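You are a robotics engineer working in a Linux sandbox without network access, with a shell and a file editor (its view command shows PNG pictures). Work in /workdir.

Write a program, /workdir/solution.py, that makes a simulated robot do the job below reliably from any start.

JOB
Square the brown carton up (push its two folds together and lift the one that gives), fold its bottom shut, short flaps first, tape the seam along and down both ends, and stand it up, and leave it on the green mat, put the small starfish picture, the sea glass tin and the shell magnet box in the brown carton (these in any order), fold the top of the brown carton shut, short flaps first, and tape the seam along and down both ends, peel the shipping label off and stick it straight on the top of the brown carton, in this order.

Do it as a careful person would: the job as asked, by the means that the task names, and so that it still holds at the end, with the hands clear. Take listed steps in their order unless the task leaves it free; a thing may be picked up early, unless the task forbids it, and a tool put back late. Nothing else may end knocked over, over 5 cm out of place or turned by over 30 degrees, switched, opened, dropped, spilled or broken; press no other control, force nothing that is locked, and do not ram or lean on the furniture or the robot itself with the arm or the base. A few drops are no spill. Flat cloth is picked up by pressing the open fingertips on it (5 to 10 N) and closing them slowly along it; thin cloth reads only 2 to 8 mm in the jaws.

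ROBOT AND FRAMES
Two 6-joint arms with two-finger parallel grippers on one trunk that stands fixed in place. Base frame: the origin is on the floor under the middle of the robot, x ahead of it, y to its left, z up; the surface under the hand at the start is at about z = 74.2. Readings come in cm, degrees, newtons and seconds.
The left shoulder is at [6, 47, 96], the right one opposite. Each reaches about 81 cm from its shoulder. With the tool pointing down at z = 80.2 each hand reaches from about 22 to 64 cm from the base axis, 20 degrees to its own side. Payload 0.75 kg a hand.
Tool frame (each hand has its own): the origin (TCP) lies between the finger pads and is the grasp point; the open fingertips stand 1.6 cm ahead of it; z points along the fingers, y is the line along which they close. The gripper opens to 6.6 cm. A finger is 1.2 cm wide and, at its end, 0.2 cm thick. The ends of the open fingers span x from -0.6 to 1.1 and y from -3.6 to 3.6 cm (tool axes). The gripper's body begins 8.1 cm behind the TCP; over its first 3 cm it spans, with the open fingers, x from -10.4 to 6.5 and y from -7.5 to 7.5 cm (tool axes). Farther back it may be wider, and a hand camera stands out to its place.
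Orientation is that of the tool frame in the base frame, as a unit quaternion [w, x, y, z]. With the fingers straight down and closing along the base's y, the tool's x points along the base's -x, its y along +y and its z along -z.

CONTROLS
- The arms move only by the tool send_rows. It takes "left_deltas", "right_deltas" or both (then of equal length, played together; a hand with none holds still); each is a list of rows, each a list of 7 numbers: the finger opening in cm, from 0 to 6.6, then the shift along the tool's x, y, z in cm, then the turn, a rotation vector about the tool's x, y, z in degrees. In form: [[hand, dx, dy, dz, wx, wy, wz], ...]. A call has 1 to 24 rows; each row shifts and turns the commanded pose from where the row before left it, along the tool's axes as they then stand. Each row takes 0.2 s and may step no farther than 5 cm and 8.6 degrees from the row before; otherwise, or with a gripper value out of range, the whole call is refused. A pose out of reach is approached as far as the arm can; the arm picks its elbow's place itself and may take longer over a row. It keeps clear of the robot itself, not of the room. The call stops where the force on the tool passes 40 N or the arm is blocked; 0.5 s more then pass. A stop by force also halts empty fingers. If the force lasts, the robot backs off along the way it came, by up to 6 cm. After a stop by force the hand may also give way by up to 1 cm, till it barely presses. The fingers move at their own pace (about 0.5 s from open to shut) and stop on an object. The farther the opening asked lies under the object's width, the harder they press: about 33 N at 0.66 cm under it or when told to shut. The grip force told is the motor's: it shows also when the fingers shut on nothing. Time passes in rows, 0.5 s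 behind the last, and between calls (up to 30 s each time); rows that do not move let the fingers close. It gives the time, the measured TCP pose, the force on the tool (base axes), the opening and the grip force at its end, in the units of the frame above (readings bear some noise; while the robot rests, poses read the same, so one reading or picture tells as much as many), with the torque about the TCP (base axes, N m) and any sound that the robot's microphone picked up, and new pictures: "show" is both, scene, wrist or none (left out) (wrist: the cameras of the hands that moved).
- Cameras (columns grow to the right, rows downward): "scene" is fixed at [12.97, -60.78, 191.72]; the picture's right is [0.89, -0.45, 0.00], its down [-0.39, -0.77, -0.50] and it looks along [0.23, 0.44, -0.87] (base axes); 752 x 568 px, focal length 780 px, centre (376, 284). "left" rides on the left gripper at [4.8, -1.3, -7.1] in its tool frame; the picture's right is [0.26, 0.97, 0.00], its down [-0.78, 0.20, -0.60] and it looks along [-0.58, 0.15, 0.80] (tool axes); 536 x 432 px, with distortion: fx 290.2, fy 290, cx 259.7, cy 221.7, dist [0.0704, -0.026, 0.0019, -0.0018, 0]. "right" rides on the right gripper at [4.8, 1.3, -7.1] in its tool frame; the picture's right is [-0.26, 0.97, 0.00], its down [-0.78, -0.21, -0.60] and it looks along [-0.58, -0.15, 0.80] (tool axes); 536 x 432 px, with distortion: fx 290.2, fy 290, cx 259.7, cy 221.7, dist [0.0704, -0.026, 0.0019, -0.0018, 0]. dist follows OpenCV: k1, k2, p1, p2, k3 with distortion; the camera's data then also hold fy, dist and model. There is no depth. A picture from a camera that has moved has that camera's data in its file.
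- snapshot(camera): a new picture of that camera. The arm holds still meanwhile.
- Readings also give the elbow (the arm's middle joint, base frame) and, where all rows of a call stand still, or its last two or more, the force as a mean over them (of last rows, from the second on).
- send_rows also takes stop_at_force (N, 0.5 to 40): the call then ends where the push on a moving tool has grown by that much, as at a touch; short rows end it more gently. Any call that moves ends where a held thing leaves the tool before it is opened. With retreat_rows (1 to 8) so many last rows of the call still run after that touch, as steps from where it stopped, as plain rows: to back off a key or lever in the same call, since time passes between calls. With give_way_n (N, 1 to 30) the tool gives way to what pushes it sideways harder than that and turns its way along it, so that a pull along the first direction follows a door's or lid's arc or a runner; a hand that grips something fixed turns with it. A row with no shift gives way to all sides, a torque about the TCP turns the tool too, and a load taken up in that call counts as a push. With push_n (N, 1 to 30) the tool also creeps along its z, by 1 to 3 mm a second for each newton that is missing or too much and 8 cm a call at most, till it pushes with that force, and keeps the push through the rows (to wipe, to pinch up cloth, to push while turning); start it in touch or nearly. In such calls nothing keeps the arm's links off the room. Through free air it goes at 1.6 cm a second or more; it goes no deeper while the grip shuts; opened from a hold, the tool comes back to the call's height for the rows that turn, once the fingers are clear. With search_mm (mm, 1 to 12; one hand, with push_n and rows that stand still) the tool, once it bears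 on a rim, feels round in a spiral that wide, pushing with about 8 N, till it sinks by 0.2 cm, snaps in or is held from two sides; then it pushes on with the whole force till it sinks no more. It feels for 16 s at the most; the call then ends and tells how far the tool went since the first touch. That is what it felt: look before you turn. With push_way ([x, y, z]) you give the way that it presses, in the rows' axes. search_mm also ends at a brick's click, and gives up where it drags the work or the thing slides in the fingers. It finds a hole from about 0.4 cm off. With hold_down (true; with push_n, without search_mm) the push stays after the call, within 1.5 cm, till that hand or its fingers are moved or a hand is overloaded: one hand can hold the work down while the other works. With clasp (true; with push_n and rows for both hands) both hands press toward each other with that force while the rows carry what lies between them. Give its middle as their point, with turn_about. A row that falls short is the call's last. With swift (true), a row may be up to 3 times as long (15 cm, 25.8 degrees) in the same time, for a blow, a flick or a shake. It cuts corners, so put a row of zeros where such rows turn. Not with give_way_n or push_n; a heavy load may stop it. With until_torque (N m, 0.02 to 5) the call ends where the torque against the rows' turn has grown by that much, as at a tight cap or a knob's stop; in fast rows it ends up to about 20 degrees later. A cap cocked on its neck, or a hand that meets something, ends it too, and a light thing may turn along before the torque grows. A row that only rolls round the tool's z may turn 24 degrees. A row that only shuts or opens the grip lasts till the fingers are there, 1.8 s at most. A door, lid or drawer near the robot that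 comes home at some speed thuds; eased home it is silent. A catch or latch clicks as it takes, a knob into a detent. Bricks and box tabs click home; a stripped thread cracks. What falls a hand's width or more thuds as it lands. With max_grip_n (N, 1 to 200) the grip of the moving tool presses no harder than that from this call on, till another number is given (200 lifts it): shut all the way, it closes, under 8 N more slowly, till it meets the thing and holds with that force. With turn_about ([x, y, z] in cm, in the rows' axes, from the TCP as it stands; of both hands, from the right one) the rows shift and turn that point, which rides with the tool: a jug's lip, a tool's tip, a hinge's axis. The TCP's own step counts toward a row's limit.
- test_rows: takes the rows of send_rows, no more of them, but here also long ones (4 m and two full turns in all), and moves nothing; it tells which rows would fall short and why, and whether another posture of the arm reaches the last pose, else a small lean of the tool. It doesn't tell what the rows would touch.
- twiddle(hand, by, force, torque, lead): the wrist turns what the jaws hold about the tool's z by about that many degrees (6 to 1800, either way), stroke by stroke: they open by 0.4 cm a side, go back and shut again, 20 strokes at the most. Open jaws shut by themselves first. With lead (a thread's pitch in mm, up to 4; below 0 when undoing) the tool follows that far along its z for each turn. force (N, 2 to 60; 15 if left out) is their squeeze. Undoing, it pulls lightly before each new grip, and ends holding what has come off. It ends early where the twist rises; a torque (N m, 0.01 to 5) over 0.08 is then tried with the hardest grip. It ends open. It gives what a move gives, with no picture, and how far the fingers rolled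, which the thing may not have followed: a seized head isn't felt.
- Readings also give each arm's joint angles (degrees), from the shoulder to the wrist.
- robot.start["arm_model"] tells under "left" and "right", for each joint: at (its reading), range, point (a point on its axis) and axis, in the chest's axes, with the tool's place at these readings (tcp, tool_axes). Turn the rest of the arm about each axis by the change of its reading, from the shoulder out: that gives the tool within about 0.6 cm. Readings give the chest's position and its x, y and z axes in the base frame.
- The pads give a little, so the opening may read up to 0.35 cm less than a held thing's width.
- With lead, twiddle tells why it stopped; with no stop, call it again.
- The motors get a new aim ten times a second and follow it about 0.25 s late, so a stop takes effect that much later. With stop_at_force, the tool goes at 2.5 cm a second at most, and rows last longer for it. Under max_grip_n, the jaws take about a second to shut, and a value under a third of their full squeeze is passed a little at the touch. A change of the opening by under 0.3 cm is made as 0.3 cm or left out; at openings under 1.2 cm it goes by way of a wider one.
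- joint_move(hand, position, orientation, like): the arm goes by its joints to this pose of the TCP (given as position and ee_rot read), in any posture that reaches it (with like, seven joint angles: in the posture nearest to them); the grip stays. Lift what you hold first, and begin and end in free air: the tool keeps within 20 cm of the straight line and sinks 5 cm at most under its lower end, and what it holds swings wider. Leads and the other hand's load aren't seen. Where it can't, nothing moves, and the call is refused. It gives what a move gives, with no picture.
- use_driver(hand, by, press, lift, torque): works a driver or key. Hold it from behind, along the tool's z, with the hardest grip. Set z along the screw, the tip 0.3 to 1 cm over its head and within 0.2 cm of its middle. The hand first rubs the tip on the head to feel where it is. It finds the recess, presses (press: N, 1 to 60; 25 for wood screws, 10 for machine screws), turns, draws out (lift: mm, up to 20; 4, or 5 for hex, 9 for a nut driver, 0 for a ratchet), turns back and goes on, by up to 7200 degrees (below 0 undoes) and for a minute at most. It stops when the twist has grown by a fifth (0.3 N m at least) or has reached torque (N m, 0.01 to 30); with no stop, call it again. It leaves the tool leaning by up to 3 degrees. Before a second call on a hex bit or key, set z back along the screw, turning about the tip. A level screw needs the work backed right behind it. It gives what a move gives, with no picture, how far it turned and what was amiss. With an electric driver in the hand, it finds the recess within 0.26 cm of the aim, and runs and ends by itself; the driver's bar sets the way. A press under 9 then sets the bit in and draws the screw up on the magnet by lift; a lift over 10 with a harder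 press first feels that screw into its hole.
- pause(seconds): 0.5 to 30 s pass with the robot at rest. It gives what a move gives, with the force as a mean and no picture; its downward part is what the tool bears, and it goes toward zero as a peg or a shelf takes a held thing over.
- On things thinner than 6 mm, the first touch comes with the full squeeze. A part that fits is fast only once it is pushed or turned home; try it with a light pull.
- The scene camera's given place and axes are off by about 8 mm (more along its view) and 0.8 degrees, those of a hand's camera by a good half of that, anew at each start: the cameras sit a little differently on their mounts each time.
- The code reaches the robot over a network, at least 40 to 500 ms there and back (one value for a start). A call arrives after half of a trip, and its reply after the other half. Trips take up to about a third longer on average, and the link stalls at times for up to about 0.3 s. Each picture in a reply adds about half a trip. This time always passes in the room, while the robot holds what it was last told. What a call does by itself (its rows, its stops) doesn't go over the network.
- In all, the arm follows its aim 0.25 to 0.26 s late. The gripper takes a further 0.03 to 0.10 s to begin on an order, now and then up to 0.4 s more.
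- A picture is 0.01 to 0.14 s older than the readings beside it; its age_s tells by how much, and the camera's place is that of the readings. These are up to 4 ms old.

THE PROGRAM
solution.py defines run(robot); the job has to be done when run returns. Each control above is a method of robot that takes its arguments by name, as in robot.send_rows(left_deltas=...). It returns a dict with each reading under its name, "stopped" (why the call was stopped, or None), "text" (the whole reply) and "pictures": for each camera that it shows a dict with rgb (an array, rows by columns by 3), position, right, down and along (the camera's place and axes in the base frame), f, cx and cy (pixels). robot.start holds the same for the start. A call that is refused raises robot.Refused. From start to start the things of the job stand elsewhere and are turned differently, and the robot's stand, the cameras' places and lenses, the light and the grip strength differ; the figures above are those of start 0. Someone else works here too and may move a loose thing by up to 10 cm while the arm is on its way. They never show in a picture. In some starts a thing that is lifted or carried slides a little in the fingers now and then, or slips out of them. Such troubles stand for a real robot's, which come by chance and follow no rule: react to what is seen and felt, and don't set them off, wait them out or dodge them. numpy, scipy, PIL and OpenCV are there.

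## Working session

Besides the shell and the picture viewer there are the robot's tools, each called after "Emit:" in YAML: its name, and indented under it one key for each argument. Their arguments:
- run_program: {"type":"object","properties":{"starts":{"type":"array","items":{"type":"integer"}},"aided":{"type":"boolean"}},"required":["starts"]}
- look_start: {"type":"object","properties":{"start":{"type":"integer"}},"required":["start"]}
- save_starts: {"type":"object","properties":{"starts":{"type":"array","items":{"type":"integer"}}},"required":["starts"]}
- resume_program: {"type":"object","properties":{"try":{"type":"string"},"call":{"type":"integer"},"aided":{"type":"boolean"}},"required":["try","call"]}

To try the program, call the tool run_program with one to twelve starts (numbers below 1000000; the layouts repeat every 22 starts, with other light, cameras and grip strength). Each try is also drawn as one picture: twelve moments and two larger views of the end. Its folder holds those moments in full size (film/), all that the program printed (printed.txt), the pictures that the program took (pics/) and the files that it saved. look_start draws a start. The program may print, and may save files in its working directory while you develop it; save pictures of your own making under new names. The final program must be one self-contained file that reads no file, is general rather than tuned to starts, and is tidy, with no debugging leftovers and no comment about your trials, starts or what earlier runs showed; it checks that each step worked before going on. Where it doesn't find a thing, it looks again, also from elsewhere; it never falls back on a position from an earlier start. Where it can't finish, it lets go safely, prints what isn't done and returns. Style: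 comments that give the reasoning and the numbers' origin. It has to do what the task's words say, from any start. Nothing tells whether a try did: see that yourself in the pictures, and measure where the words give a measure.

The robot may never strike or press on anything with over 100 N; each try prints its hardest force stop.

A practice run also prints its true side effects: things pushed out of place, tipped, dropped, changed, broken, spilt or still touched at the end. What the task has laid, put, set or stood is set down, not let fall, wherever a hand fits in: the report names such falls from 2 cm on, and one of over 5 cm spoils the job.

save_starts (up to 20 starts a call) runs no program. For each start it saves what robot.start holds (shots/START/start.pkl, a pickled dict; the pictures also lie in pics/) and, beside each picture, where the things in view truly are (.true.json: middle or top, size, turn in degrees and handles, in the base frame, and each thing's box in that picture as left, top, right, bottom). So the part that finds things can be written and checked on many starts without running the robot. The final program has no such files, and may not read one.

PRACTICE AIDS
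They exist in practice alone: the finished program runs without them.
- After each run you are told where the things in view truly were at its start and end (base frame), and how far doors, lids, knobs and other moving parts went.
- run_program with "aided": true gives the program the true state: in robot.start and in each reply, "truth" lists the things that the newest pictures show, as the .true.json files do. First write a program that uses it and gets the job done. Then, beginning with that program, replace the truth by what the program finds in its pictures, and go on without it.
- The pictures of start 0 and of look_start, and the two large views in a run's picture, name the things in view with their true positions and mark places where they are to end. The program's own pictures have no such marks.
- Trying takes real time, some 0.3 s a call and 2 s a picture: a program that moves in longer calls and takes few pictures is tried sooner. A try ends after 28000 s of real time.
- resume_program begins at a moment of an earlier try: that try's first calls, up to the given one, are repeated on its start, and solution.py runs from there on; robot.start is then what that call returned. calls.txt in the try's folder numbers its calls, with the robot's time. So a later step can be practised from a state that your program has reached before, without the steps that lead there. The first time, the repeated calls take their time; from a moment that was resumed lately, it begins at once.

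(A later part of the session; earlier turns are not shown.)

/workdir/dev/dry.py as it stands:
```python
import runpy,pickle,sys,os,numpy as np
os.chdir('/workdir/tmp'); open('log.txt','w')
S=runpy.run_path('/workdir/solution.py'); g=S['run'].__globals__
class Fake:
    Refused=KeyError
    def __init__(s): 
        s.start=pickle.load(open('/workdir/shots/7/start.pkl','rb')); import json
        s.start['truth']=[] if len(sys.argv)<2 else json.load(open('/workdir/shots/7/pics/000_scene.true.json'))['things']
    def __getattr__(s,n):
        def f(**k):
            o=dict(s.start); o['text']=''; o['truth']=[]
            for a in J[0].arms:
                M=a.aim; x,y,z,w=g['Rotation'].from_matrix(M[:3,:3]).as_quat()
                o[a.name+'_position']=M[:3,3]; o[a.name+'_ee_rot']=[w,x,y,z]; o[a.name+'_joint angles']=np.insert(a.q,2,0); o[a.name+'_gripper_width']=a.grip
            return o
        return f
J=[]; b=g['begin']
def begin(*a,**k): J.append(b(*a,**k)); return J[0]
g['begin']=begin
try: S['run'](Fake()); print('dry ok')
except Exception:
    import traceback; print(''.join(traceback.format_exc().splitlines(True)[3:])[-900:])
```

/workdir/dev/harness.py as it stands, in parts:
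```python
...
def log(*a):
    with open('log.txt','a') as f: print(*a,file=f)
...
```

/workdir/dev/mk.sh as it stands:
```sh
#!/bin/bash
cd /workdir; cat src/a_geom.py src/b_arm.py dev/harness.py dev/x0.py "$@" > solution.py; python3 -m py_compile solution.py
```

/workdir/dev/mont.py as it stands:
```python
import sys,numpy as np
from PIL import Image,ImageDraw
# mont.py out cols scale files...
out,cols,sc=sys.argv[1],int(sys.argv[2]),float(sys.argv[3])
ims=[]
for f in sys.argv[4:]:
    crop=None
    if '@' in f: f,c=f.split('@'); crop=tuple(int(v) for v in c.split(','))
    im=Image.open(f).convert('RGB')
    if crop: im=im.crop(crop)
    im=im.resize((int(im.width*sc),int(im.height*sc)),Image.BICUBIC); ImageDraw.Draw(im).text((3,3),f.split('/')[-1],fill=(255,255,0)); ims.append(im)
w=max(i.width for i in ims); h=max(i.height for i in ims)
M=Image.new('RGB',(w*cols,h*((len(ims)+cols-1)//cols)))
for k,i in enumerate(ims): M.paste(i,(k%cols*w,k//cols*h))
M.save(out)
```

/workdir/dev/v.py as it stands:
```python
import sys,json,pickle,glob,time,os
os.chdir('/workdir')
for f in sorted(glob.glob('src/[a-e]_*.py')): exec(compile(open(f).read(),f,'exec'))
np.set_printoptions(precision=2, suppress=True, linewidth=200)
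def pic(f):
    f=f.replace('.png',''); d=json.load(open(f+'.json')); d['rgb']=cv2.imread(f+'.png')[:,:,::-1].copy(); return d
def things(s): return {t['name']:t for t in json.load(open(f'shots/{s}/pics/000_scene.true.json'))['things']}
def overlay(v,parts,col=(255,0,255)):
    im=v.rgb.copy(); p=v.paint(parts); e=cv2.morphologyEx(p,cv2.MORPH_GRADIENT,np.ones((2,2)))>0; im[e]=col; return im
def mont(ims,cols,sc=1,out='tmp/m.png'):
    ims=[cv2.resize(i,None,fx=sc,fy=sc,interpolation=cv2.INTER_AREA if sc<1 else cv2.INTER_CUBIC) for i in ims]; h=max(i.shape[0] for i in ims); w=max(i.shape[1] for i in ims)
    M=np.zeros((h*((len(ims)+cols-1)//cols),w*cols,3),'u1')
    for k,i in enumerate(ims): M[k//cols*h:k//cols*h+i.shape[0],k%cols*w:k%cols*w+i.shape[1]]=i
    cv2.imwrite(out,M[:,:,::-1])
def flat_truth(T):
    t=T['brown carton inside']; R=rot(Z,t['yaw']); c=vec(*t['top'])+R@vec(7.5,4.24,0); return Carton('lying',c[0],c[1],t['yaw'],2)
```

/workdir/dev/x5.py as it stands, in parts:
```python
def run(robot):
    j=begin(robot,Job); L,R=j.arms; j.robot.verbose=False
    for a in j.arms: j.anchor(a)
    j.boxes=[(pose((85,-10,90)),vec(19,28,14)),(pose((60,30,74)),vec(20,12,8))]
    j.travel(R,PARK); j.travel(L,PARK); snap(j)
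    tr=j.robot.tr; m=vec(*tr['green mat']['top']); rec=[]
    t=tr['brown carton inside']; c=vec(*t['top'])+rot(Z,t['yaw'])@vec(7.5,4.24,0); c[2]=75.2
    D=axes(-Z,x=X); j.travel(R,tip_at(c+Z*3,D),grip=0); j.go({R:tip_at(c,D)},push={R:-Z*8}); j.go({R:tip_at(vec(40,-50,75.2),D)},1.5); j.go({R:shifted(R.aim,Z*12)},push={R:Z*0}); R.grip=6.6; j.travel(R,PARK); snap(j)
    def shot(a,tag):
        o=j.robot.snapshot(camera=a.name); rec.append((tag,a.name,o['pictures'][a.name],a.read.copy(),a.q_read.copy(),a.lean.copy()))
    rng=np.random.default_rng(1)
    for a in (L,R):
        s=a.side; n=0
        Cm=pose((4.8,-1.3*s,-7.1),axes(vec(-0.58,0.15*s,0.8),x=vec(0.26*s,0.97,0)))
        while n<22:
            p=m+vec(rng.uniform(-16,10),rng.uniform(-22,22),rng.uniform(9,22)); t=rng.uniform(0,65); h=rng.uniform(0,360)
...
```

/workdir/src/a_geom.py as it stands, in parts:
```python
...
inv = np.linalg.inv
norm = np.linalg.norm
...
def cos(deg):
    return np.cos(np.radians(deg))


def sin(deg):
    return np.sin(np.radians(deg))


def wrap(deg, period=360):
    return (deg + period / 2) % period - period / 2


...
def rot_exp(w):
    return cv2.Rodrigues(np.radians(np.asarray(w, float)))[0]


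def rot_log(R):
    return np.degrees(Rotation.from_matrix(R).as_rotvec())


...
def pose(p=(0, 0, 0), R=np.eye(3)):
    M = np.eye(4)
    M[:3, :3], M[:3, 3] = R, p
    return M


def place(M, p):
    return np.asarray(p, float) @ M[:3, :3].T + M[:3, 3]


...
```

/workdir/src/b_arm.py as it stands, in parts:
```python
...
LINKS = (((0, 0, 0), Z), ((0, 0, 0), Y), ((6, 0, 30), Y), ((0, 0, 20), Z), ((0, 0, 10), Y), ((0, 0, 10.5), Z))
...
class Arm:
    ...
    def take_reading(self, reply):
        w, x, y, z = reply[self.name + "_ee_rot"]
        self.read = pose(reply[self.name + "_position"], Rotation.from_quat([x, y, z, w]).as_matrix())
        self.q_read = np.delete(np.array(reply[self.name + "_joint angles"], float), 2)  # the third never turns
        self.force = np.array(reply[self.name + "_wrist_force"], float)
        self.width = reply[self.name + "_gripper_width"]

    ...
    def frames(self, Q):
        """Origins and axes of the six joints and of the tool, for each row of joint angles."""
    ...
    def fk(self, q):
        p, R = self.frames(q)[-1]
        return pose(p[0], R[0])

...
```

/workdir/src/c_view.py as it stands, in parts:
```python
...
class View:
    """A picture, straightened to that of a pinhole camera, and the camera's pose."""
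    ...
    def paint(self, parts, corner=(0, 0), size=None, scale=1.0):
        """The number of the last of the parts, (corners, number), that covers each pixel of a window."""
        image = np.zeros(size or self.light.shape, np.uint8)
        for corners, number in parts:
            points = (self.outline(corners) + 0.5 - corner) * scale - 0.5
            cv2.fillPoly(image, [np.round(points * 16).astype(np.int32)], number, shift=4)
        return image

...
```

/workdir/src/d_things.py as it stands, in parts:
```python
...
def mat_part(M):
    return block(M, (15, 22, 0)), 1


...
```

View /workdir/tmp/m.png

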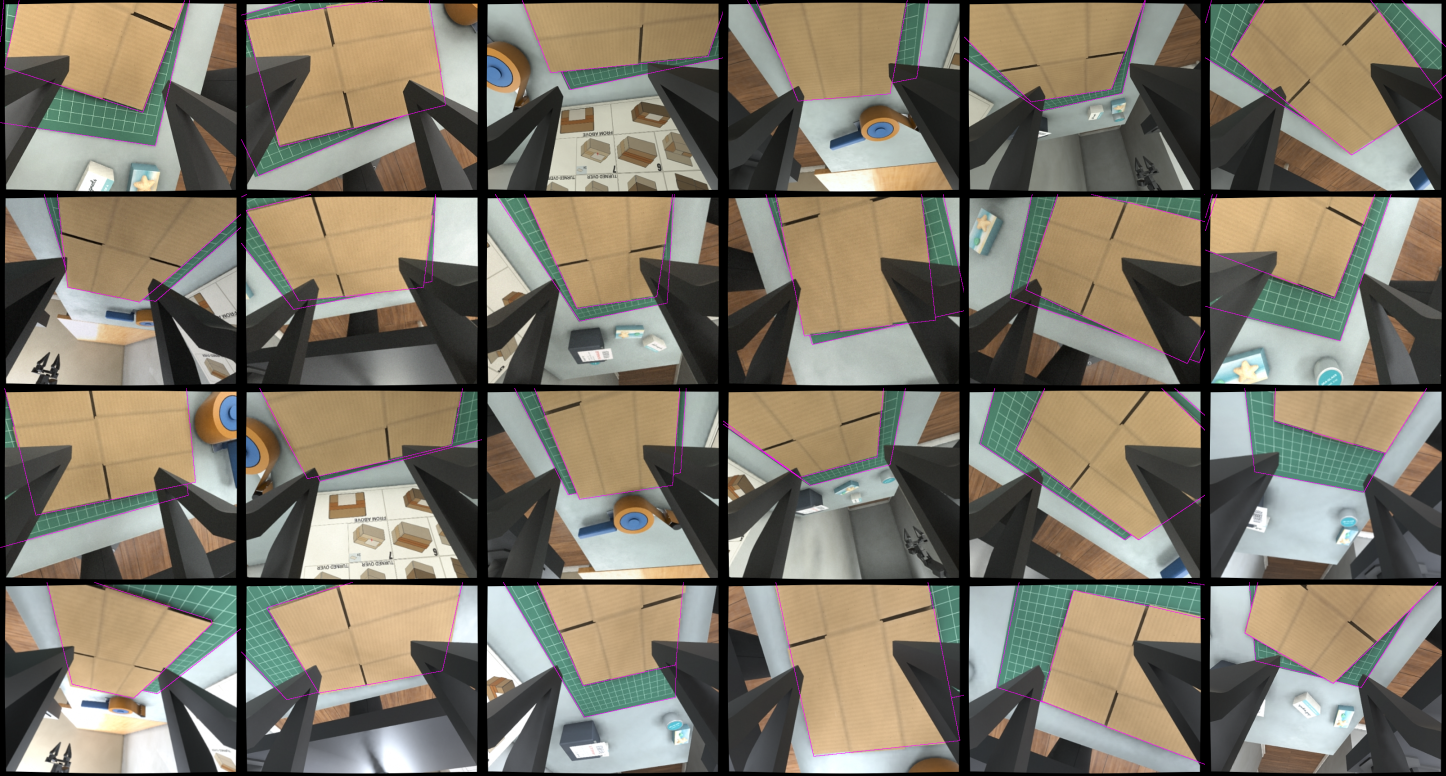

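```bash
cd /workdir && sed -i "s/tr\['brown carton inside'\]/tr['inside']/" dev/x5.py && dev/mk.sh dev/x5.py && python3 dev/dry.py 1 2>&1 | tail -3
```

```text
    raise Trouble("the path is out of the %s arm's range" % arm.name)
<run_path>.Trouble: the path is out of the right arm's range
```

```bash
cd /workdir && sed -i "s/vec(40,-50,75.2)/vec(36,-48,75.2)/; s/D=axes(-Z,x=X); j.travel(R,tip_at(c+Z\*3,D),grip=0)/D=axes(-Z,x=-X); j.travel(R,tip_at(c+Z*3,D),grip=0,then=[tip_at(vec(36,-48,75),D)])/" dev/x5.py && dev/mk.sh dev/x5.py && python3 dev/dry.py 1 2>&1 | tail -3
```

```text
dry ok
```

Emit:
run_program:
  starts: [2,9,19]
  aided: true

```text
start 2: the program ran to its end; ended at 412 s after 170 calls; force stops 0; side effects: none; picture: runs/042_start2/film.png
truly, at the start (base frame, cm): brown carton middle [44.2, 6.6, 74.4], turned -109.0 degrees; green mat top [42.8, -1.5, 74.2], turned -90.0 degrees; small starfish picture middle [28.4, 34.5, 75.6], turned 99.0 degrees; brown carton inside top [40.2, 8.0, 82.0], turned -109.0 degrees; sea glass tin middle [62.3, 43.6, 75.8], turned 47.0 degrees; shell magnet box middle [41.6, 31.8, 75.6], turned -44.0 degrees; shipping label middle [58.6, 28.8, 81.5], turned -95.0 degrees; brown carton back bottom flap middle [31.1, -4.7, 75.3], turned to 0.0 degrees (shut 90.0, open 0.0); brown carton right bottom flap middle [30.3, -8.1, 74.6], turned to -0.0 degrees (shut 90.0, open 0.0); brown carton front bottom flap middle [36.0, 9.5, 74.4], turned to 0.0 degrees (shut 90.0, open 0.0); brown carton back wall middle [39.2, -7.5, 75.3], turned to 178.0 degrees (shut 90.0, open 0.0); brown carton left bottom flap middle [37.6, 12.6, 75.0], turned to 0.0 degrees (shut 90.0, open 0.0); brown carton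 right wall middle [38.1, -10.9, 74.6], turned to 2.0 degrees (shut 90.0, open 0.0); brown carton left wall middle [45.3, 9.9, 75.0], turned to 2.0 degrees (shut 90.0, open 0.0); brown carton back top flap middle [47.4, -10.4, 75.3], turned to 0.0 degrees (shut 90.0, open 0.0); brown carton right top flap middle [45.9, -13.6, 74.6], turned to -0.0 degrees (shut 90.0, open 0.0)
truly, at the end (base frame, cm): brown carton middle [36.9, -40.0, 74.2], turned -92.0 degrees; green mat top [42.8, -1.5, 74.2], turned -90.0 degrees; small starfish picture middle [28.4, 34.5, 75.6], turned 99.0 degrees; sea glass tin middle [62.3, 43.6, 75.8], turned 47.0 degrees; shell magnet box middle [41.6, 31.8, 75.6], turned -44.0 degrees; shipping label middle [58.6, 28.8, 81.5], turned -95.0 degrees; brown carton back top flap middle [44.9, -55.3, 75.0], turned to 0.4 degrees (shut 90.0, open 0.0)
truly, parts that move: brown carton back bottom flap turns from 90 (shut) to 0 (open) degrees: 0 at the start, 0 to 0 on the way, 0 at the end; brown carton right bottom flap turns from 90 (shut) to 0 (open) degrees: -0 at the start, -0 to -0 on the way, 0 at the end; brown carton front bottom flap turns from 90 (shut) to 0 (open) degrees: 0 at the start, 0 to 1.1 on the way, 1.1 at the end; brown carton back wall turns from 90 (shut) to 0 (open) degrees: 178 at the start, 178 to 178 on the way, 178 at the end; brown carton left bottom flap turns from 90 (shut) to 0 (open) degrees: 0 at the start, -0.7 to 0 on the way, -0.7 at the end; brown carton right wall turns from 90 (shut) to 0 (open) degrees: 2 at the start, 2 to 2 on the way, 2 at the end; brown carton left wall turns from 90 (shut) to 0 (open) degrees: 2 at the start, 2 to 2 on the way, 2 at the end; brown carton back top flap turns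 from 90 (shut) to 0 (open) degrees: 0 at the start, -0.2 to 0.4 on the way, 0.4 at the end

start 9: the program ran to its end; ended at 484 s after 172 calls; force stops 0; side effects: none; picture: runs/042_start9/film.png
truly, at the start (base frame, cm): brown carton middle [39.0, 5.4, 74.4], turned -100.0 degrees; green mat top [37.8, -1.5, 74.2], turned -90.0 degrees; small starfish picture middle [23.9, 28.3, 75.6], turned 3.0 degrees; brown carton inside top [34.9, 6.1, 82.0], turned -100.0 degrees; sea glass tin middle [33.1, 40.5, 75.8], turned 101.0 degrees; shell magnet box middle [52.8, 42.5, 75.6], turned 115.0 degrees; shipping label middle [48.2, 29.4, 81.5], turned -91.0 degrees; brown carton front bottom flap middle [30.5, 6.9, 74.4], turned to 0.0 degrees (shut 90.0, open 0.0); brown carton back bottom flap middle [27.9, -7.9, 75.3], turned to 0.0 degrees (shut 90.0, open 0.0); brown carton left bottom flap middle [31.5, 10.3, 75.0], turned to 0.0 degrees (shut 90.0, open 0.0); brown carton back wall middle [36.4, -9.4, 75.3], turned to 178.0 degrees (shut 90.0, open 0.0); brown carton left wall middle [39.6, 8.9, 75.0], turned to 2.0 degrees (shut 90.0, open 0.0); brown carton right bottom flap middle [27.7, -11.4, 74.6], turned to -0.0 degrees (shut 90.0, open 0.0); label feeder middle [50.8, 29.3, 77.7], turned -91.0 degrees; brown carton right wall middle [35.8, -12.8, 74.6], turned to 2.0 degrees (shut 90.0, open 0.0); brown carton front top flap middle [47.5, 3.9, 74.4], turned to 0.0 degrees (shut 90.0, open 0.0)
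truly, at the end (base frame, cm): green mat top [37.8, -1.5, 74.2], turned -90.0 degrees; small starfish picture middle [23.9, 28.3, 75.6], turned 3.0 degrees; sea glass tin middle [33.1, 40.5, 75.8], turned 101.0 degrees; shell magnet box middle [52.8, 42.5, 75.6], turned 115.0 degrees; shipping label middle [48.2, 29.4, 81.5], turned -91.0 degrees; brown carton back top flap middle [47.1, -50.4, 75.1], turned to 0.0 degrees (shut 90.0, open 0.0); brown carton left wall middle [31.9, -36.8, 74.9], turned to 2.0 degrees (shut 90.0, open 0.0)
truly, parts that move: brown carton front bottom flap turns from 90 (shut) to 0 (open) degrees: 0 at the start, 0 to 0.2 on the way, 0.2 at the end; brown carton back bottom flap turns from 90 (shut) to 0 (open) degrees: 0 at the start, 0 to 0.1 on the way, 0.1 at the end; brown carton left bottom flap turns from 90 (shut) to 0 (open) degrees: 0 at the start, 0 to 0 on the way, 0 at the end; brown carton back wall turns from 90 (shut) to 0 (open) degrees: 178 at the start, 178 to 178 on the way, 178 at the end; brown carton left wall turns from 90 (shut) to 0 (open) degrees: 2 at the start, 2 to 2 on the way, 2 at the end; brown carton right bottom flap turns from 90 (shut) to 0 (open) degrees: -0 at the start, -0 to 0.3 on the way, 0.2 at the end; brown carton right wall turns from 90 (shut) to 0 (open) degrees: 2 at the start, 2 to 2 on the way, 2 at the end; brown carton front top flap turns from 90 (shut) to 0 (open) degrees: 0 at the start, 0 to 1.1 on the way, 1.1 at the end

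start 19: the program ran to its end; ended at 400 s after 170 calls; force stops 0; side effects: none; picture: runs/042_start19/film.png
truly, at the start (base frame, cm): brown carton middle [46.4, 6.1, 74.4], turned -113.0 degrees; green mat top [42.8, -1.5, 74.2], turned -90.0 degrees; small starfish picture middle [43.0, 29.3, 75.6], turned -148.0 degrees; brown carton inside top [42.5, 7.7, 82.0], turned -113.0 degrees; sea glass tin middle [34.6, 41.6, 75.8], turned 145.0 degrees; shell magnet box middle [29.5, 25.5, 75.6], turned 100.0 degrees; shipping label middle [58.1, 30.9, 81.5], turned -81.0 degrees; label feeder middle [60.7, 31.3, 77.7], turned -81.0 degrees; brown carton left bottom flap middle [40.2, 12.5, 75.0], turned to 0.0 degrees (shut 90.0, open 0.0); brown carton back bottom flap middle [32.5, -4.3, 75.3], turned to 0.0 degrees (shut 90.0, open 0.0); brown carton right bottom flap middle [31.5, -7.7, 74.6], turned to -0.0 degrees (shut 90.0, open 0.0); brown carton front bottom flap middle [38.4, 9.5, 74.4], turned to 0.0 degrees (shut 90.0, open 0.0); brown carton left wall middle [47.7, 9.3, 75.0], turned to 2.0 degrees (shut 90.0, open 0.0); brown carton back wall middle [40.5, -7.7, 75.3], turned to 178.0 degrees (shut 90.0, open 0.0); brown carton right wall middle [39.1, -11.0, 74.6], turned to 2.0 degrees (shut 90.0, open 0.0); brown carton back top flap middle [48.4, -11.1, 75.3], turned to 0.0 degrees (shut 90.0, open 0.0)
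truly, at the end (base frame, cm): brown carton middle [38.8, -39.6, 74.2], turned -113.0 degrees; green mat top [42.8, -1.5, 74.2], turned -90.0 degrees; small starfish picture middle [43.0, 29.3, 75.6], turned -148.0 degrees; sea glass tin middle [34.6, 41.6, 75.8], turned 145.0 degrees; shell magnet box middle [29.5, 25.5, 75.6], turned 100.0 degrees; shipping label middle [58.1, 30.9, 81.5], turned -81.0 degrees; brown carton back wall middle [32.8, -53.4, 75.1], turned to 178.0 degrees (shut 90.0, open 0.0); brown carton back top flap middle [40.8, -56.8, 75.0], turned to 0.4 degrees (shut 90.0, open 0.0); brown carton front bottom flap middle [30.9, -36.2, 74.3], turned to 1.3 degrees (shut 90.0, open 0.0)
truly, parts that move: brown carton left bottom flap turns from 90 (shut) to 0 (open) degrees: 0 at the start, -0.9 to 0 on the way, -0.9 at the end; brown carton back bottom flap turns from 90 (shut) to 0 (open) degrees: 0 at the start, 0 to 0 on the way, 0 at the end; brown carton right bottom flap turns from 90 (shut) to 0 (open) degrees: -0 at the start, -0 to -0 on the way, -0 at the end; brown carton front bottom flap turns from 90 (shut) to 0 (open) degrees: 0 at the start, 0 to 1.3 on the way, 1.3 at the end; brown carton left wall turns from 90 (shut) to 0 (open) degrees: 2 at the start, 2 to 2 on the way, 2 at the end; brown carton back wall turns from 90 (shut) to 0 (open) degrees: 178 at the start, 178 to 178 on the way, 178 at the end; brown carton right wall turns from 90 (shut) to 0 (open) degrees: 2 at the start, 2 to 2 on the way, 2 at the end; brown carton back top flap turns from 90 (shut) to 0 (open) degrees: 0 at the start, -0.6 to 0.4 on the way, 0.4 at the end
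```

```bash
cd /workdir && cat runs/042_start*/log.txt | cut -c1-200; python3 dev/mont.py tmp/m.png 6 0.4 $(ls runs/042_start2/pics/*left.png | sed -n '2,7p'; ls runs/042_start9/pics/*right.png | sed -n '2,7p')
```

```text
128 !! right hand out of reach, approached as far as the arm can: row 13 (row 13: the arm can't take that pose from this posture; short by 0.6 cm and 2.0 degrees)
[34.29 -9.03 90.9 ] a pose was out of reach
```

View /workdir/tmp/m.png

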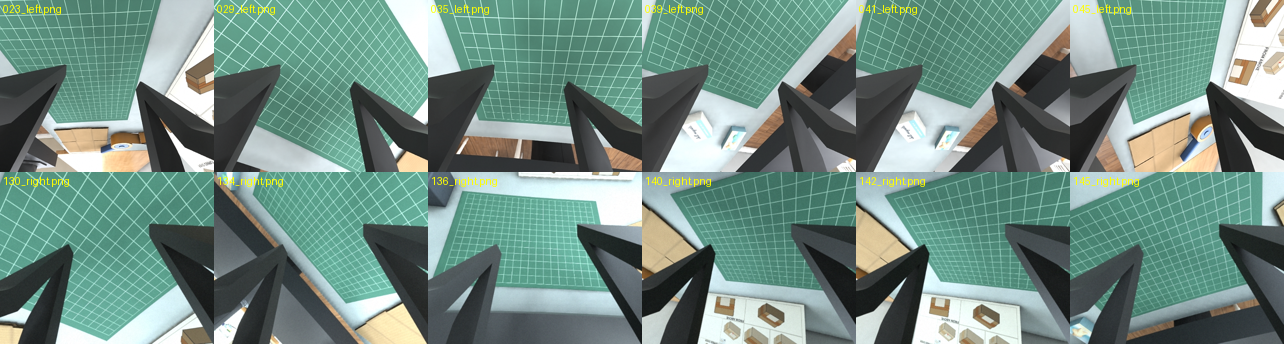

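```bash
cd /workdir && cat > tmp/grid.py <<'E'
exec(open('/workdir/dev/v.py').read())
def grid_lines(v):
    L=np.log(v.rgb[...,0].astype('f4')+8); L=cv2.GaussianBlur(L,(0,0),0.8)
    ridge=cv2.morphologyEx(L,cv2.MORPH_TOPHAT,np.ones((7,7)))
    g=cv2.erode(cv2.morphologyEx(np.float32(v.green>0.5),cv2.MORPH_CLOSE,np.ones((9,9))),np.ones((7,7)))
    gx,gy=cv2.Sobel(L,-1,1,0),cv2.Sobel(L,-1,0,1); B=lambda a:cv2.GaussianBlur(a,(0,0),2)
    z=B(gx*gx-gy*gy)+2j*B(gx*gy); coh=abs(z)/(B(gx*gx+gy*gy)+1e-6)
    y,x=np.nonzero((ridge>0.2)&(g>0)&(coh>0.8)); a=np.angle(z[y,x])/2
    Ki=inv(v.K); r=np.column_stack([x,y,np.ones(len(x))])@Ki.T; d=np.column_stack([-np.sin(a),np.cos(a),0*a])@Ki.T
    n=np.cross(r,d); return r,n/norm(n,axis=1)[:,None]
def grid_pose(v,mat,tcp):
    r,n=grid_lines(v); k=np.random.default_rng(0).permutation(len(r))[:3000]; r,n=r[k],n[k]
    C=inv(mat)@v.pose; t=place(inv(mat),tcp); R=C[:3,:3]
    for sc in (0.1,0.03):
        fam=np.abs(n@R.T)[:,:2].argmin(1); i=np.arange(len(r))
        R=rot_exp(least_squares(lambda w:(n@(rot_exp(w)@R).T)[i,fam],np.zeros(3),loss='cauchy',f_scale=sc).x)@R
    p=t+R@C[:3,:3].T@(C[:3,3]-t)
    d=r@R.T; off=(d[:,:2]/-d[:,2:])[i,1-fam]
    hs=p[2]+np.arange(-2,2,0.03); S=np.array([[np.exp(1j*np.pi*h*off[fam==f]).sum() for f in (1,0)] for h in hs]); b=np.abs(S).sum(1).argmax()
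    xy=p[:2]+wrap(-np.angle(S[b])/np.pi-p[:2],2)
    def res(w):
        d=r@(rot_exp(w[3:])@R).T; s=-w[2]/d[:,2]; return wrap((w[:2]+d[:,:2]*s[:,None])[i,1-fam],2)/s*290
    w=least_squares(res,[*xy,hs[b],0,0,0],loss='cauchy',f_scale=1.5); R=rot_exp(w.x[3:])@R
    best=[]
    for dx in (-2,0,2):
        for dy in (-2,0,2):
            v.pose=mat@pose(w.x[:3]+(dx,dy,0),R); m=v.paint([mat_part(mat)]); best.append((((v.green>0.5)&(m==0)).sum()+((v.green<0.1)&(m>0)&(v.light>110)&(v.card<0.5)).sum(),dx,dy))
    _,dx,dy=min(best); v.pose=mat@pose(w.x[:3]+(dx,dy,0),R)
    return np.median(np.abs(w.fun)),(dx,dy),len(r)
if __name__=='__main__':
  out=[]
  for s in (2,9,19):
    rec,tr=pickle.load(open(f'runs/042_start{s}/rec.pkl','rb')); mat=pose(tr['green mat']['top'])
    for tag,name,p,read,q,lean in rec:
        v=View(p); C0=v.pose.copy(); info=grid_pose(v,mat,read[:3,3]); T=v.pose@inv(C0)@read
        out.append((s,name,tag,q,lean,read,T))
        if s==2 and name=='left': print(s,name[0],tag,(T-read)[:3,3],rot_log(T[:3,:3]@read[:3,:3].T).round(1),'%.2f'%info[0],info[1:],q.round())
  pickle.dump(out,open('tmp/cal.pkl','wb'))
E
python3 tmp/grid.py
```

```text
2 l mat [ 0.08  0.91 -0.41] [ 3.8 -0.9 -2.3] 0.55 ((0, 0), 3000) [ 32.  31.  76.  14.  65. -77.]
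2 l mat [ 1.14 -0.79  0.75] [ 0.4 -3.3 -3.5] 0.63 ((2, 0), 3000) [ 60.  34.  86. 151. -54. 108.]
2 l mat [ 1.09 -0.02  0.04] [ 3.6 -1.8 -1.7] 0.67 ((0, 0), 3000) [  47.   47.   57.   -1.   76. -146.]
2 l mat [ 1.29 -1.24 -0.33] [ 2.3 -3.5 -0.7] 0.53 ((2, -2), 3000) [  38.   46.   46. -162.  -91.  -32.]
2 l rev [ 1.27 -1.24 -0.35] [ 2.3 -3.4 -0.7] 0.54 ((2, -2), 3000) [  38.   46.   46. -162.  -91.  -31.]
2 l mat [0.35 0.66 0.6 ] [ 2.2 -3.5 -1.3] 0.48 ((0, 0), 3000) [ 74.  32.  72. -28.  72. -21.]
2 l mat [ 0.13 -1.86  0.26] [ 0.6 -3.6 -2.9] 0.72 ((0, -2), 3000) [ 58.  38.  79. 164. -51. -56.]
2 l mat [-0.39  0.67 -0.49] [ 3.3 -2.3 -2.1] 0.73 ((0, 0), 3000) [ 55.  48.  61.  -3.  48. -16.]
2 l mat [ 0.04 -1.3   0.01] [ 0.9 -4.1 -1.8] 0.65 ((0, -2), 3000) [ 59.  50.  47. 166. -85. -97.]
2 l rev [ 0.04 -1.34 -0.06] [ 0.9 -4.1 -1.9] 0.64 ((0, -2), 3000) [ 59.  51.  47. 166. -86. -97.]
2 l mat [ 0.13  0.74 -0.49] [ 2.8 -0.7 -3.8] 0.70 ((0, 0), 3000) [  38.   22.  109.   25.   39. -104.]
2 l mat [ 1.02 -0.78 -0.77] [ 3.5 -2.3 -1.6] 0.57 ((2, 0), 3000) [  20.   41.   72. -131.  -77.  -50.]
2 l mat [0.67 0.83 0.08] [ 3.4 -2.4 -1.2] 0.56 ((0, 0), 3000) [ 53.  47.  49.  -1.  84. -72.]
2 l mat [ 0.44 -2.19  0.61] [-0.2 -3.6 -2.8] 0.55 ((0, -2), 3000) [ 78.  43.  63. 142. -77.   6.]
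2 l rev [ 0.48 -2.18  0.63] [-0.3 -3.6 -2.8] 0.56 ((0, -2), 3000) [ 78.  43.  62. 143. -78.   6.]
2 l mat [-0.61  0.3   0.06] [ 3.8 -1.7 -1.9] 0.67 ((0, 0), 3000) [42. 45. 60.  1. 78. 22.]
2 l mat [-0.54 -2.14  0.41] [ 0.4 -2.5 -4.2] 0.56 ((0, -2), 3000) [ 60.   8. 123. 132. -22. -18.]
2 l mat [-0.52 -0.01 -0.03] [ 3.4 -2.3 -2.2] 0.62 ((0, 0), 3000) [53. 33. 76.  1. 72. 57.]
2 l mat [ 0.01 -1.34  1.38] [-0.3 -3.1 -3.8] 0.43 ((0, -2), 3000) [ 85.  34.  80. 117. -75. 129.]
2 l rev [ 0.03 -1.31  1.33] [-0.3 -3.  -3.8] 0.44 ((0, -2), 3000) [ 85.  34.  80. 117. -75. 129.]
2 l mat [0.54 0.82 0.51] [ 3.3 -2.5 -1. ] 0.46 ((0, 0), 3000) [ 56.  37.  57.  -9.  93. -53.]
2 l mat [ 0.58 -1.1   1.05] [ 0.  -2.8 -4.1] 0.48 ((0, 0), 3000) [ 72.  13. 110. 127. -59. 142.]
2 l mat [-0.05  0.76 -0.06] [ 3.3 -2.3 -2. ] 0.52 ((0, 0), 3000) [ 51.  17.  93. -11.  54. -19.]
2 l mat [ 1.16  0.19 -0.56] [ 1.9 -3.5 -1.9] 0.68 ((2, 0), 3000) [  40.   42.   70. -156.  -58.   73.]
2 l rev [ 1.15  0.23 -0.62] [ 2.  -3.5 -1.9] 0.69 ((2, 0), 3000) [  40.   43.   69. -156.  -58.   73.]
2 l mat [ 0.1  -0.76 -0.08] [ 3.4 -2.1 -2.2] 0.58 ((0, 0), 3000) [ 53.  35.  72.   8.  54. 143.]
2 l mat [ 0.27  0.25 -0.32] [ 1.7 -3.7 -2.3] 0.50 ((0, 0), 3000) [  43.    5.  112. -164.  -48.  153.]
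```

```bash
cd /workdir && cat > tmp/cal.py <<'E'
exec(open('/workdir/dev/v.py').read())
D=pickle.load(open('tmp/cal.pkl','rb'))
def grav(a,q):
    f=a.frames(q); pts=[(f[2][0][0],0.091),(f[4][0][0],0.1),(f[6][0][0],0.042)]
    out=[]
    for k,((p,R),(_,ax)) in enumerate(zip(f,LINKS)):
        out.append(sum((R[0]@ax)@np.cross(c-p[0],-Z*w) for c,w in (pts if k<2 else pts[1:] if k<3 else pts[2:])))
    return np.array(out)*a.signs
def model(a,q,p,G):
    return pose(a.shoulder)@pose(p[18:21],rot_exp(p[21:24]))@pose(-a.shoulder)@a.fk(q+p[:6]+p[6:12]*G)@pose(p[12:15],rot_exp(p[15:18]))
for label,idx in (('joints+tool',[0,1,2,3,4,12,13,14,15,16,17]),('+grav',[0,1,2,3,4,7,8,9,10,12,13,14,15,16,17]),('+base',[0,1,2,3,4,12,13,14,15,16,17,18,19,20,21,22]),('all',[0,1,2,3,4,7,8,9,10,12,13,14,15,16,17,18,19,20,21,22])):
  print(label)
  for s in (2,9,19):
    for name in ('left','right'):
        a=Arm(name); d=[x for x in D if x[0]==s and x[1]==name and x[2]=='mat']; Gs=[grav(a,x[3]) for x in d]
        def full(x): p=np.zeros(24); p[idx]=x; return p
        def res(x):
            p=full(x); o=[]
            for r,G in zip(d,Gs):
                M=model(a,r[3],p,G)@inv(a.fk(r[3]))@r[5]; o+=[*(r[6]-M)[:3,3],*rot_log(r[6][:3,:3]@M[:3,:3].T)*0.3]
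            return o
        f=least_squares(res,np.zeros(len(idx)),loss='cauchy',f_scale=0.2); r=np.reshape(f.fun,(-1,6)); p=full(f.x)
        print(' ',s,name[0],'pos %.2f rot %.2f'%(np.median(norm(r[:,:3],axis=1)),np.median(norm(r[:,3:],axis=1))/0.3),'dq',p[:5].round(1),'g',p[7:11],'tool',p[12:15].round(1),p[15:18].round(1),'base',p[18:21].round(1),p[21:23].round(1))
E
python3 tmp/cal.py | sed 's/  */ /g; s/\[ /[/g'
```

```text
joints+tool
 2 l pos 0.17 rot 0.32 dq [1. 1. -1.2 -3.8 1.4] g [0. 0. 0. 0.] tool [0.9 -0.1 -0.2] [-0. -0. -0.] base [0. 0. 0.] [0. 0.]
 2 r pos 0.14 rot 0.38 dq [0.7 -0.8 1. -0. -2.1] g [0. 0. 0. 0.] tool [0.2 -0.4 0.2] [-0.2 -1. -2. ] base [0. 0. 0.] [0. 0.]
 9 l pos 0.12 rot 0.35 dq [1.1 0. 0.1 -1.3 -0.9] g [0. 0. 0. 0.] tool [-0.3 -0. -0.1] [0. -0. 3.6] base [0. 0. 0.] [0. 0.]
 9 r pos 0.10 rot 0.34 dq [0. -0. -0.3 0.7 -0. ] g [0. 0. 0. 0.] tool [-0.1 -0.4 0. ] [0.3 0. 2.9] base [0. 0. 0.] [0. 0.]
 19 l pos 0.08 rot 0.21 dq [-1.3 -0.1 0.2 2.8 0.5] g [0. 0. 0. 0.] tool [-0.1 0. -0.1] [-0.2 -0.2 2.1] base [0. 0. 0.] [0. 0.]
 19 r pos 0.19 rot 0.27 dq [0.6 1.2 -1.5 -3.2 2.5] g [0. 0. 0. 0.] tool [-0. 0. -0.1] [0.1 -0.1 1. ] base [0. 0. 0.] [0. 0.]
+grav
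 2 l pos 0.13 rot 0.35 dq [1. 1.6 -0.9 -3.8 1.4] g [-0.06 -0.1 -0.44 0.33] tool [0.9 -0.1 -0.2] [-0. -0. -0.] base [0. 0. 0.] [0. 0.]
 2 r pos 0.11 rot 0.36 dq [0.7 -1.7 1.8 -0. -2. ] g [0.09 -0.15 1.24 -0.05] tool [0.1 -0.4 0.3] [-0.2 -1. -2. ] base [0. 0. 0.] [0. 0.]
 9 l pos 0.10 rot 0.28 dq [1.1 -0.3 -0.1 -1.3 -0.9] g [0.02 0.05 0.66 0.28] tool [-0.3 -0. -0. ] [0. -0. 3.6] base [0. 0. 0.] [0. 0.]
 9 r pos 0.09 rot 0.30 dq [0. -0.4 0. 0.8 -0. ] g [0.03 -0.05 0.54 0.22] tool [-0.1 -0.4 0.1] [0.3 0.1 3. ] base [0. 0. 0.] [0. 0.]
 19 l pos 0.07 rot 0.22 dq [-1.3 -0. -0.3 2.8 0.5] g [-0. 0.12 -0.39 -0.08] tool [-0.1 0. -0.1] [-0.2 -0.2 2.1] base [0. 0. 0.] [0. 0.]
 19 r pos 0.10 rot 0.27 dq [0.5 2.1 -1.6 -3.2 2.5] g [-0.08 -0.01 -1.16 0.36] tool [0. 0. -0.2] [0.1 -0.1 1. ] base [0. 0. 0.] [0. 0.]
+base
 2 l pos 0.03 rot 0.07 dq [1.1 0.3 -0.2 -3.7 1.4] g [0. 0. 0. 0.] tool [0.9 -0.1 -0.2] [-0.1 -0.1 -0.2] base [0.4 -0.3 -0.2] [0.2 -0.2]
 2 r pos 0.03 rot 0.08 dq [0. 0.3 -0.2 0. -2. ] g [0. 0. 0. 0.] tool [0. -0.4 0.1] [-0.1 -0.6 -2.6] base [-0.8 -0.1 -0.2] [0.3 -0.3]
 9 l pos 0.04 rot 0.06 dq [0.5 0.1 -0.5 -1.3 -0.9] g [0. 0. 0. 0.] tool [-0.3 -0. -0.1] [0. -0. 4.1] base [-0.6 -0.1 -0.1] [0.2 0.2]
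 9 r pos 0.03 rot 0.05 dq [-0.2 0.1 -0.6 0.6 0. ] g [0. 0. 0. 0.] tool [-0.1 -0.4 -0.1] [0.4 0. 2.8] base [-0.3 -0. -0.3] [0.2 0.2]
 19 l pos 0.06 rot 0.14 dq [-1. 0.6 0. 2.8 0.5] g [0. 0. 0. 0.] tool [-0.1 0. -0.1] [-0.1 -0.2 1.8] base [0.2 0.2 -0.1] [-0.5 -0.5]
 19 r pos 0.05 rot 0.13 dq [0.9 0.6 -0.4 -3. 2.5] g [0. 0. 0. 0.] tool [0.1 0. -0.1] [-0. -0.2 1.4] base [0.6 0.2 -0.2] [0.1 -0.4]
all
 2 l pos 0.03 rot 0.06 dq [1.1 0.1 -0.1 -3.7 1.4] g [0.01 -0.02 -0.13 0.01] tool [0.9 -0.1 -0.3] [-0. -0.1 -0.2] base [0.4 -0.3 -0.2] [0.3 -0.2]
 2 r pos 0.03 rot 0.08 dq [0. 0.4 -0. 0. -2.1] g [-0. -0.05 -0.09 -0.01] tool [0. -0.4 0.1] [-0.1 -0.6 -2.6] base [-0.8 -0.1 -0.2] [0.3 -0.3]
 9 l pos 0.03 rot 0.06 dq [0.5 0.1 -0.6 -1.3 -0.9] g [-0. 0. -0.08 0.08] tool [-0.3 -0. -0.1] [0. -0.1 4.1] base [-0.6 -0.1 -0.1] [0.2 0.2]
 9 r pos 0.02 rot 0.05 dq [-0.2 0. -0.3 0.6 0. ] g [0.01 -0.07 0.12 -0.02] tool [-0.1 -0.5 -0. ] [0.4 0. 2.8] base [-0.3 -0. -0.3] [0.2 0.1]
 19 l pos 0.05 rot 0.13 dq [-1. 0.3 -0.3 2.8 0.5] g [-0. 0.08 -0.47 -0.03] tool [-0.1 0. -0.2] [-0.1 -0.2 1.8] base [0.2 0.2 -0.1] [-0.1 -0.3]
 19 r pos 0.04 rot 0.12 dq [0.9 0.5 -0.3 -3. 2.5] g [-0.01 -0.04 -0.45 0.01] tool [0.1 0. -0.2] [-0. -0.2 1.3] base [0.6 0.2 -0.1] [-0.2 -0.2]
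```

```bash
cd /workdir && cat > tmp/cal2.py <<'E'
exec(open('/workdir/tmp/cal.py').read().split("for label,idx")[0])
for s in (2,9,19):
    for name in ('left','right'):
        a=Arm(name); d=[x for x in D if x[0]==s and x[1]==name and x[2]=='mat']
        e=np.array([(r[5]-a.fk(r[3]))[:3,3] for r in d]); print(s,name[0],'read-fk',e.mean(0),e.std(0),end=' | ')
        for idx in ([0,1,2,3,4,12,13,14,15,16,17,18,19,20],[0,1,2,3,4,12,13,14,15,16,17,18,19,20,21,22]):
            def full(x): p=np.zeros(24); p[idx]=x; return p
            def res(x):
                p=full(x); o=[]
                for r in d:
                    M=model(a,r[3],p,0); o+=[*(r[6]-M)[:3,3],*rot_log(r[6][:3,:3]@M[:3,:3].T)*0.3]
                return o
            f=least_squares(res,np.zeros(len(idx)),loss='cauchy',f_scale=0.2); r=np.reshape(f.fun,(-1,6)); p=full(f.x)
            print('pos %.2f max %.2f rot %.2f'%(np.median(norm(r[:,:3],axis=1)),norm(r[:,:3],axis=1).max(),np.median(norm(r[:,3:],axis=1))/0.3),'base',p[18:21].round(1),end=' ')
        print()
import pprint; st=pickle.load(open('shots/2/start.pkl','rb')); print([(k,str(v)[:300]) for k,v in st['arm_model'].items()][:1]); print({k:v for k,v in st.items() if 'chest' in k})
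for s in (0,2,9,19):
    p=pickle.load(open(f'shots/{s}/start.pkl','rb'))
    for n in('left','right'):
        a=Arm(n); a.take_reading(p); c=p['pictures'][n]; C=inv(a.read)@View(c).pose; print(s,n,C[:3,3],rot_log(C[:3,:3]),[c[k] for k in('f','fy','cx','cy')])
E
python3 tmp/cal2.py | sed 's/  */ /g; s/\[ /[/g'
```

```text
2 l read-fk [-0.03 0.03 0.03] [0.03 0.03 0.04] | pos 0.07 max 0.18 rot 0.19 base [0.3 -0.4 -0.2] pos 0.06 max 0.13 rot 0.12 base [0.4 -0.3 -0.2] 
2 r read-fk [-0.02 -0.03 0.05] [0.03 0.03 0.04] | pos 0.05 max 0.09 rot 0.13 base [-0.8 -0.1 -0.2] pos 0.05 max 0.10 rot 0.10 base [-0.8 -0.1 -0.2] 
9 l read-fk [-0.02 0.03 0.05] [0.03 0.03 0.02] | pos 0.06 max 1.98 rot 0.11 base [-0.6 -0.1 -0.1] pos 0.05 max 1.98 rot 0.08 base [-0.6 -0.1 -0.1] 
9 r read-fk [-0.02 -0.03 0.05] [0.02 0.03 0.03] | pos 0.06 max 0.12 rot 0.14 base [-0.2 -0.1 -0.3] pos 0.05 max 0.11 rot 0.12 base [-0.2 -0.1 -0.3] 
19 l read-fk [-0.03 0.03 0.05] [0.03 0.03 0.04] | pos 0.08 max 0.15 rot 0.24 base [0.2 0.2 -0. ] pos 0.07 max 0.15 rot 0.15 base [0.2 0.2 -0.1] 
19 r read-fk [-0.03 -0.03 0.05] [0.03 0.03 0.03] | pos 0.08 max 1.97 rot 0.18 base [0.6 0.2 -0.1] pos 0.06 max 1.93 rot 0.16 base [0.7 0.2 -0.1] 
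[('left', "{'at': [22.42, -4.37, 0.0, 101.25, -0.01, 83.71, 22.3], 'range': [[-175.0, 175.0], [-104.0, 70.0], [0.0, 0.0], [2.0, 178.0], [-175.0, 175.0], [-105.0, 126.0], [-175.0, 175.0]], 'point': [[6.0, 47.0, -4.8], [6.0, 47.0, 0.0], [6.0, 47.0, 0.0], [9.37, 45.61, 30.37], [27.73, 38.03, 27.97], [36.91, 34.25")]
{'chest position': [-0.0, 0.0, 96.0], 'chest axes': [[1.0, 0.0, 0.0], [0.0, 1.0, 0.0], [0.0, 0.0, 1.0]]}
0 left [4.74 -1.23 -7.12] [-31.08 -24.02 72.51] [290.2, 290.0, 259.7, 221.7]
0 right [4.8 1.26 -7.16] [-25.63 -33.33 100.81] [290.2, 290.0, 259.7, 221.7]
2 left [4.82 -1.24 -7.14] [-31.08 -23.87 72.4 ] [290.2, 290.0, 259.7, 221.7]
2 right [4.78 1.26 -7.1 ] [-25.62 -33.29 100.77] [290.2, 290.0, 259.7, 221.7]
9 left [4.73 -1.24 -7.17] [-30.98 -24.05 72.41] [290.2, 290.0, 259.7, 221.7]
9 right [4.83 1.23 -7.14] [-25.62 -33.37 100.77] [290.2, 290.0, 259.7, 221.7]
19 left [4.83 -1.33 -7.16] [-31.16 -23.98 72.44] [290.2, 290.0, 259.7, 221.7]
19 right [4.84 1.32 -7.17] [-25.75 -33.37 100.85] [290.2, 290.0, 259.7, 221.7]
```

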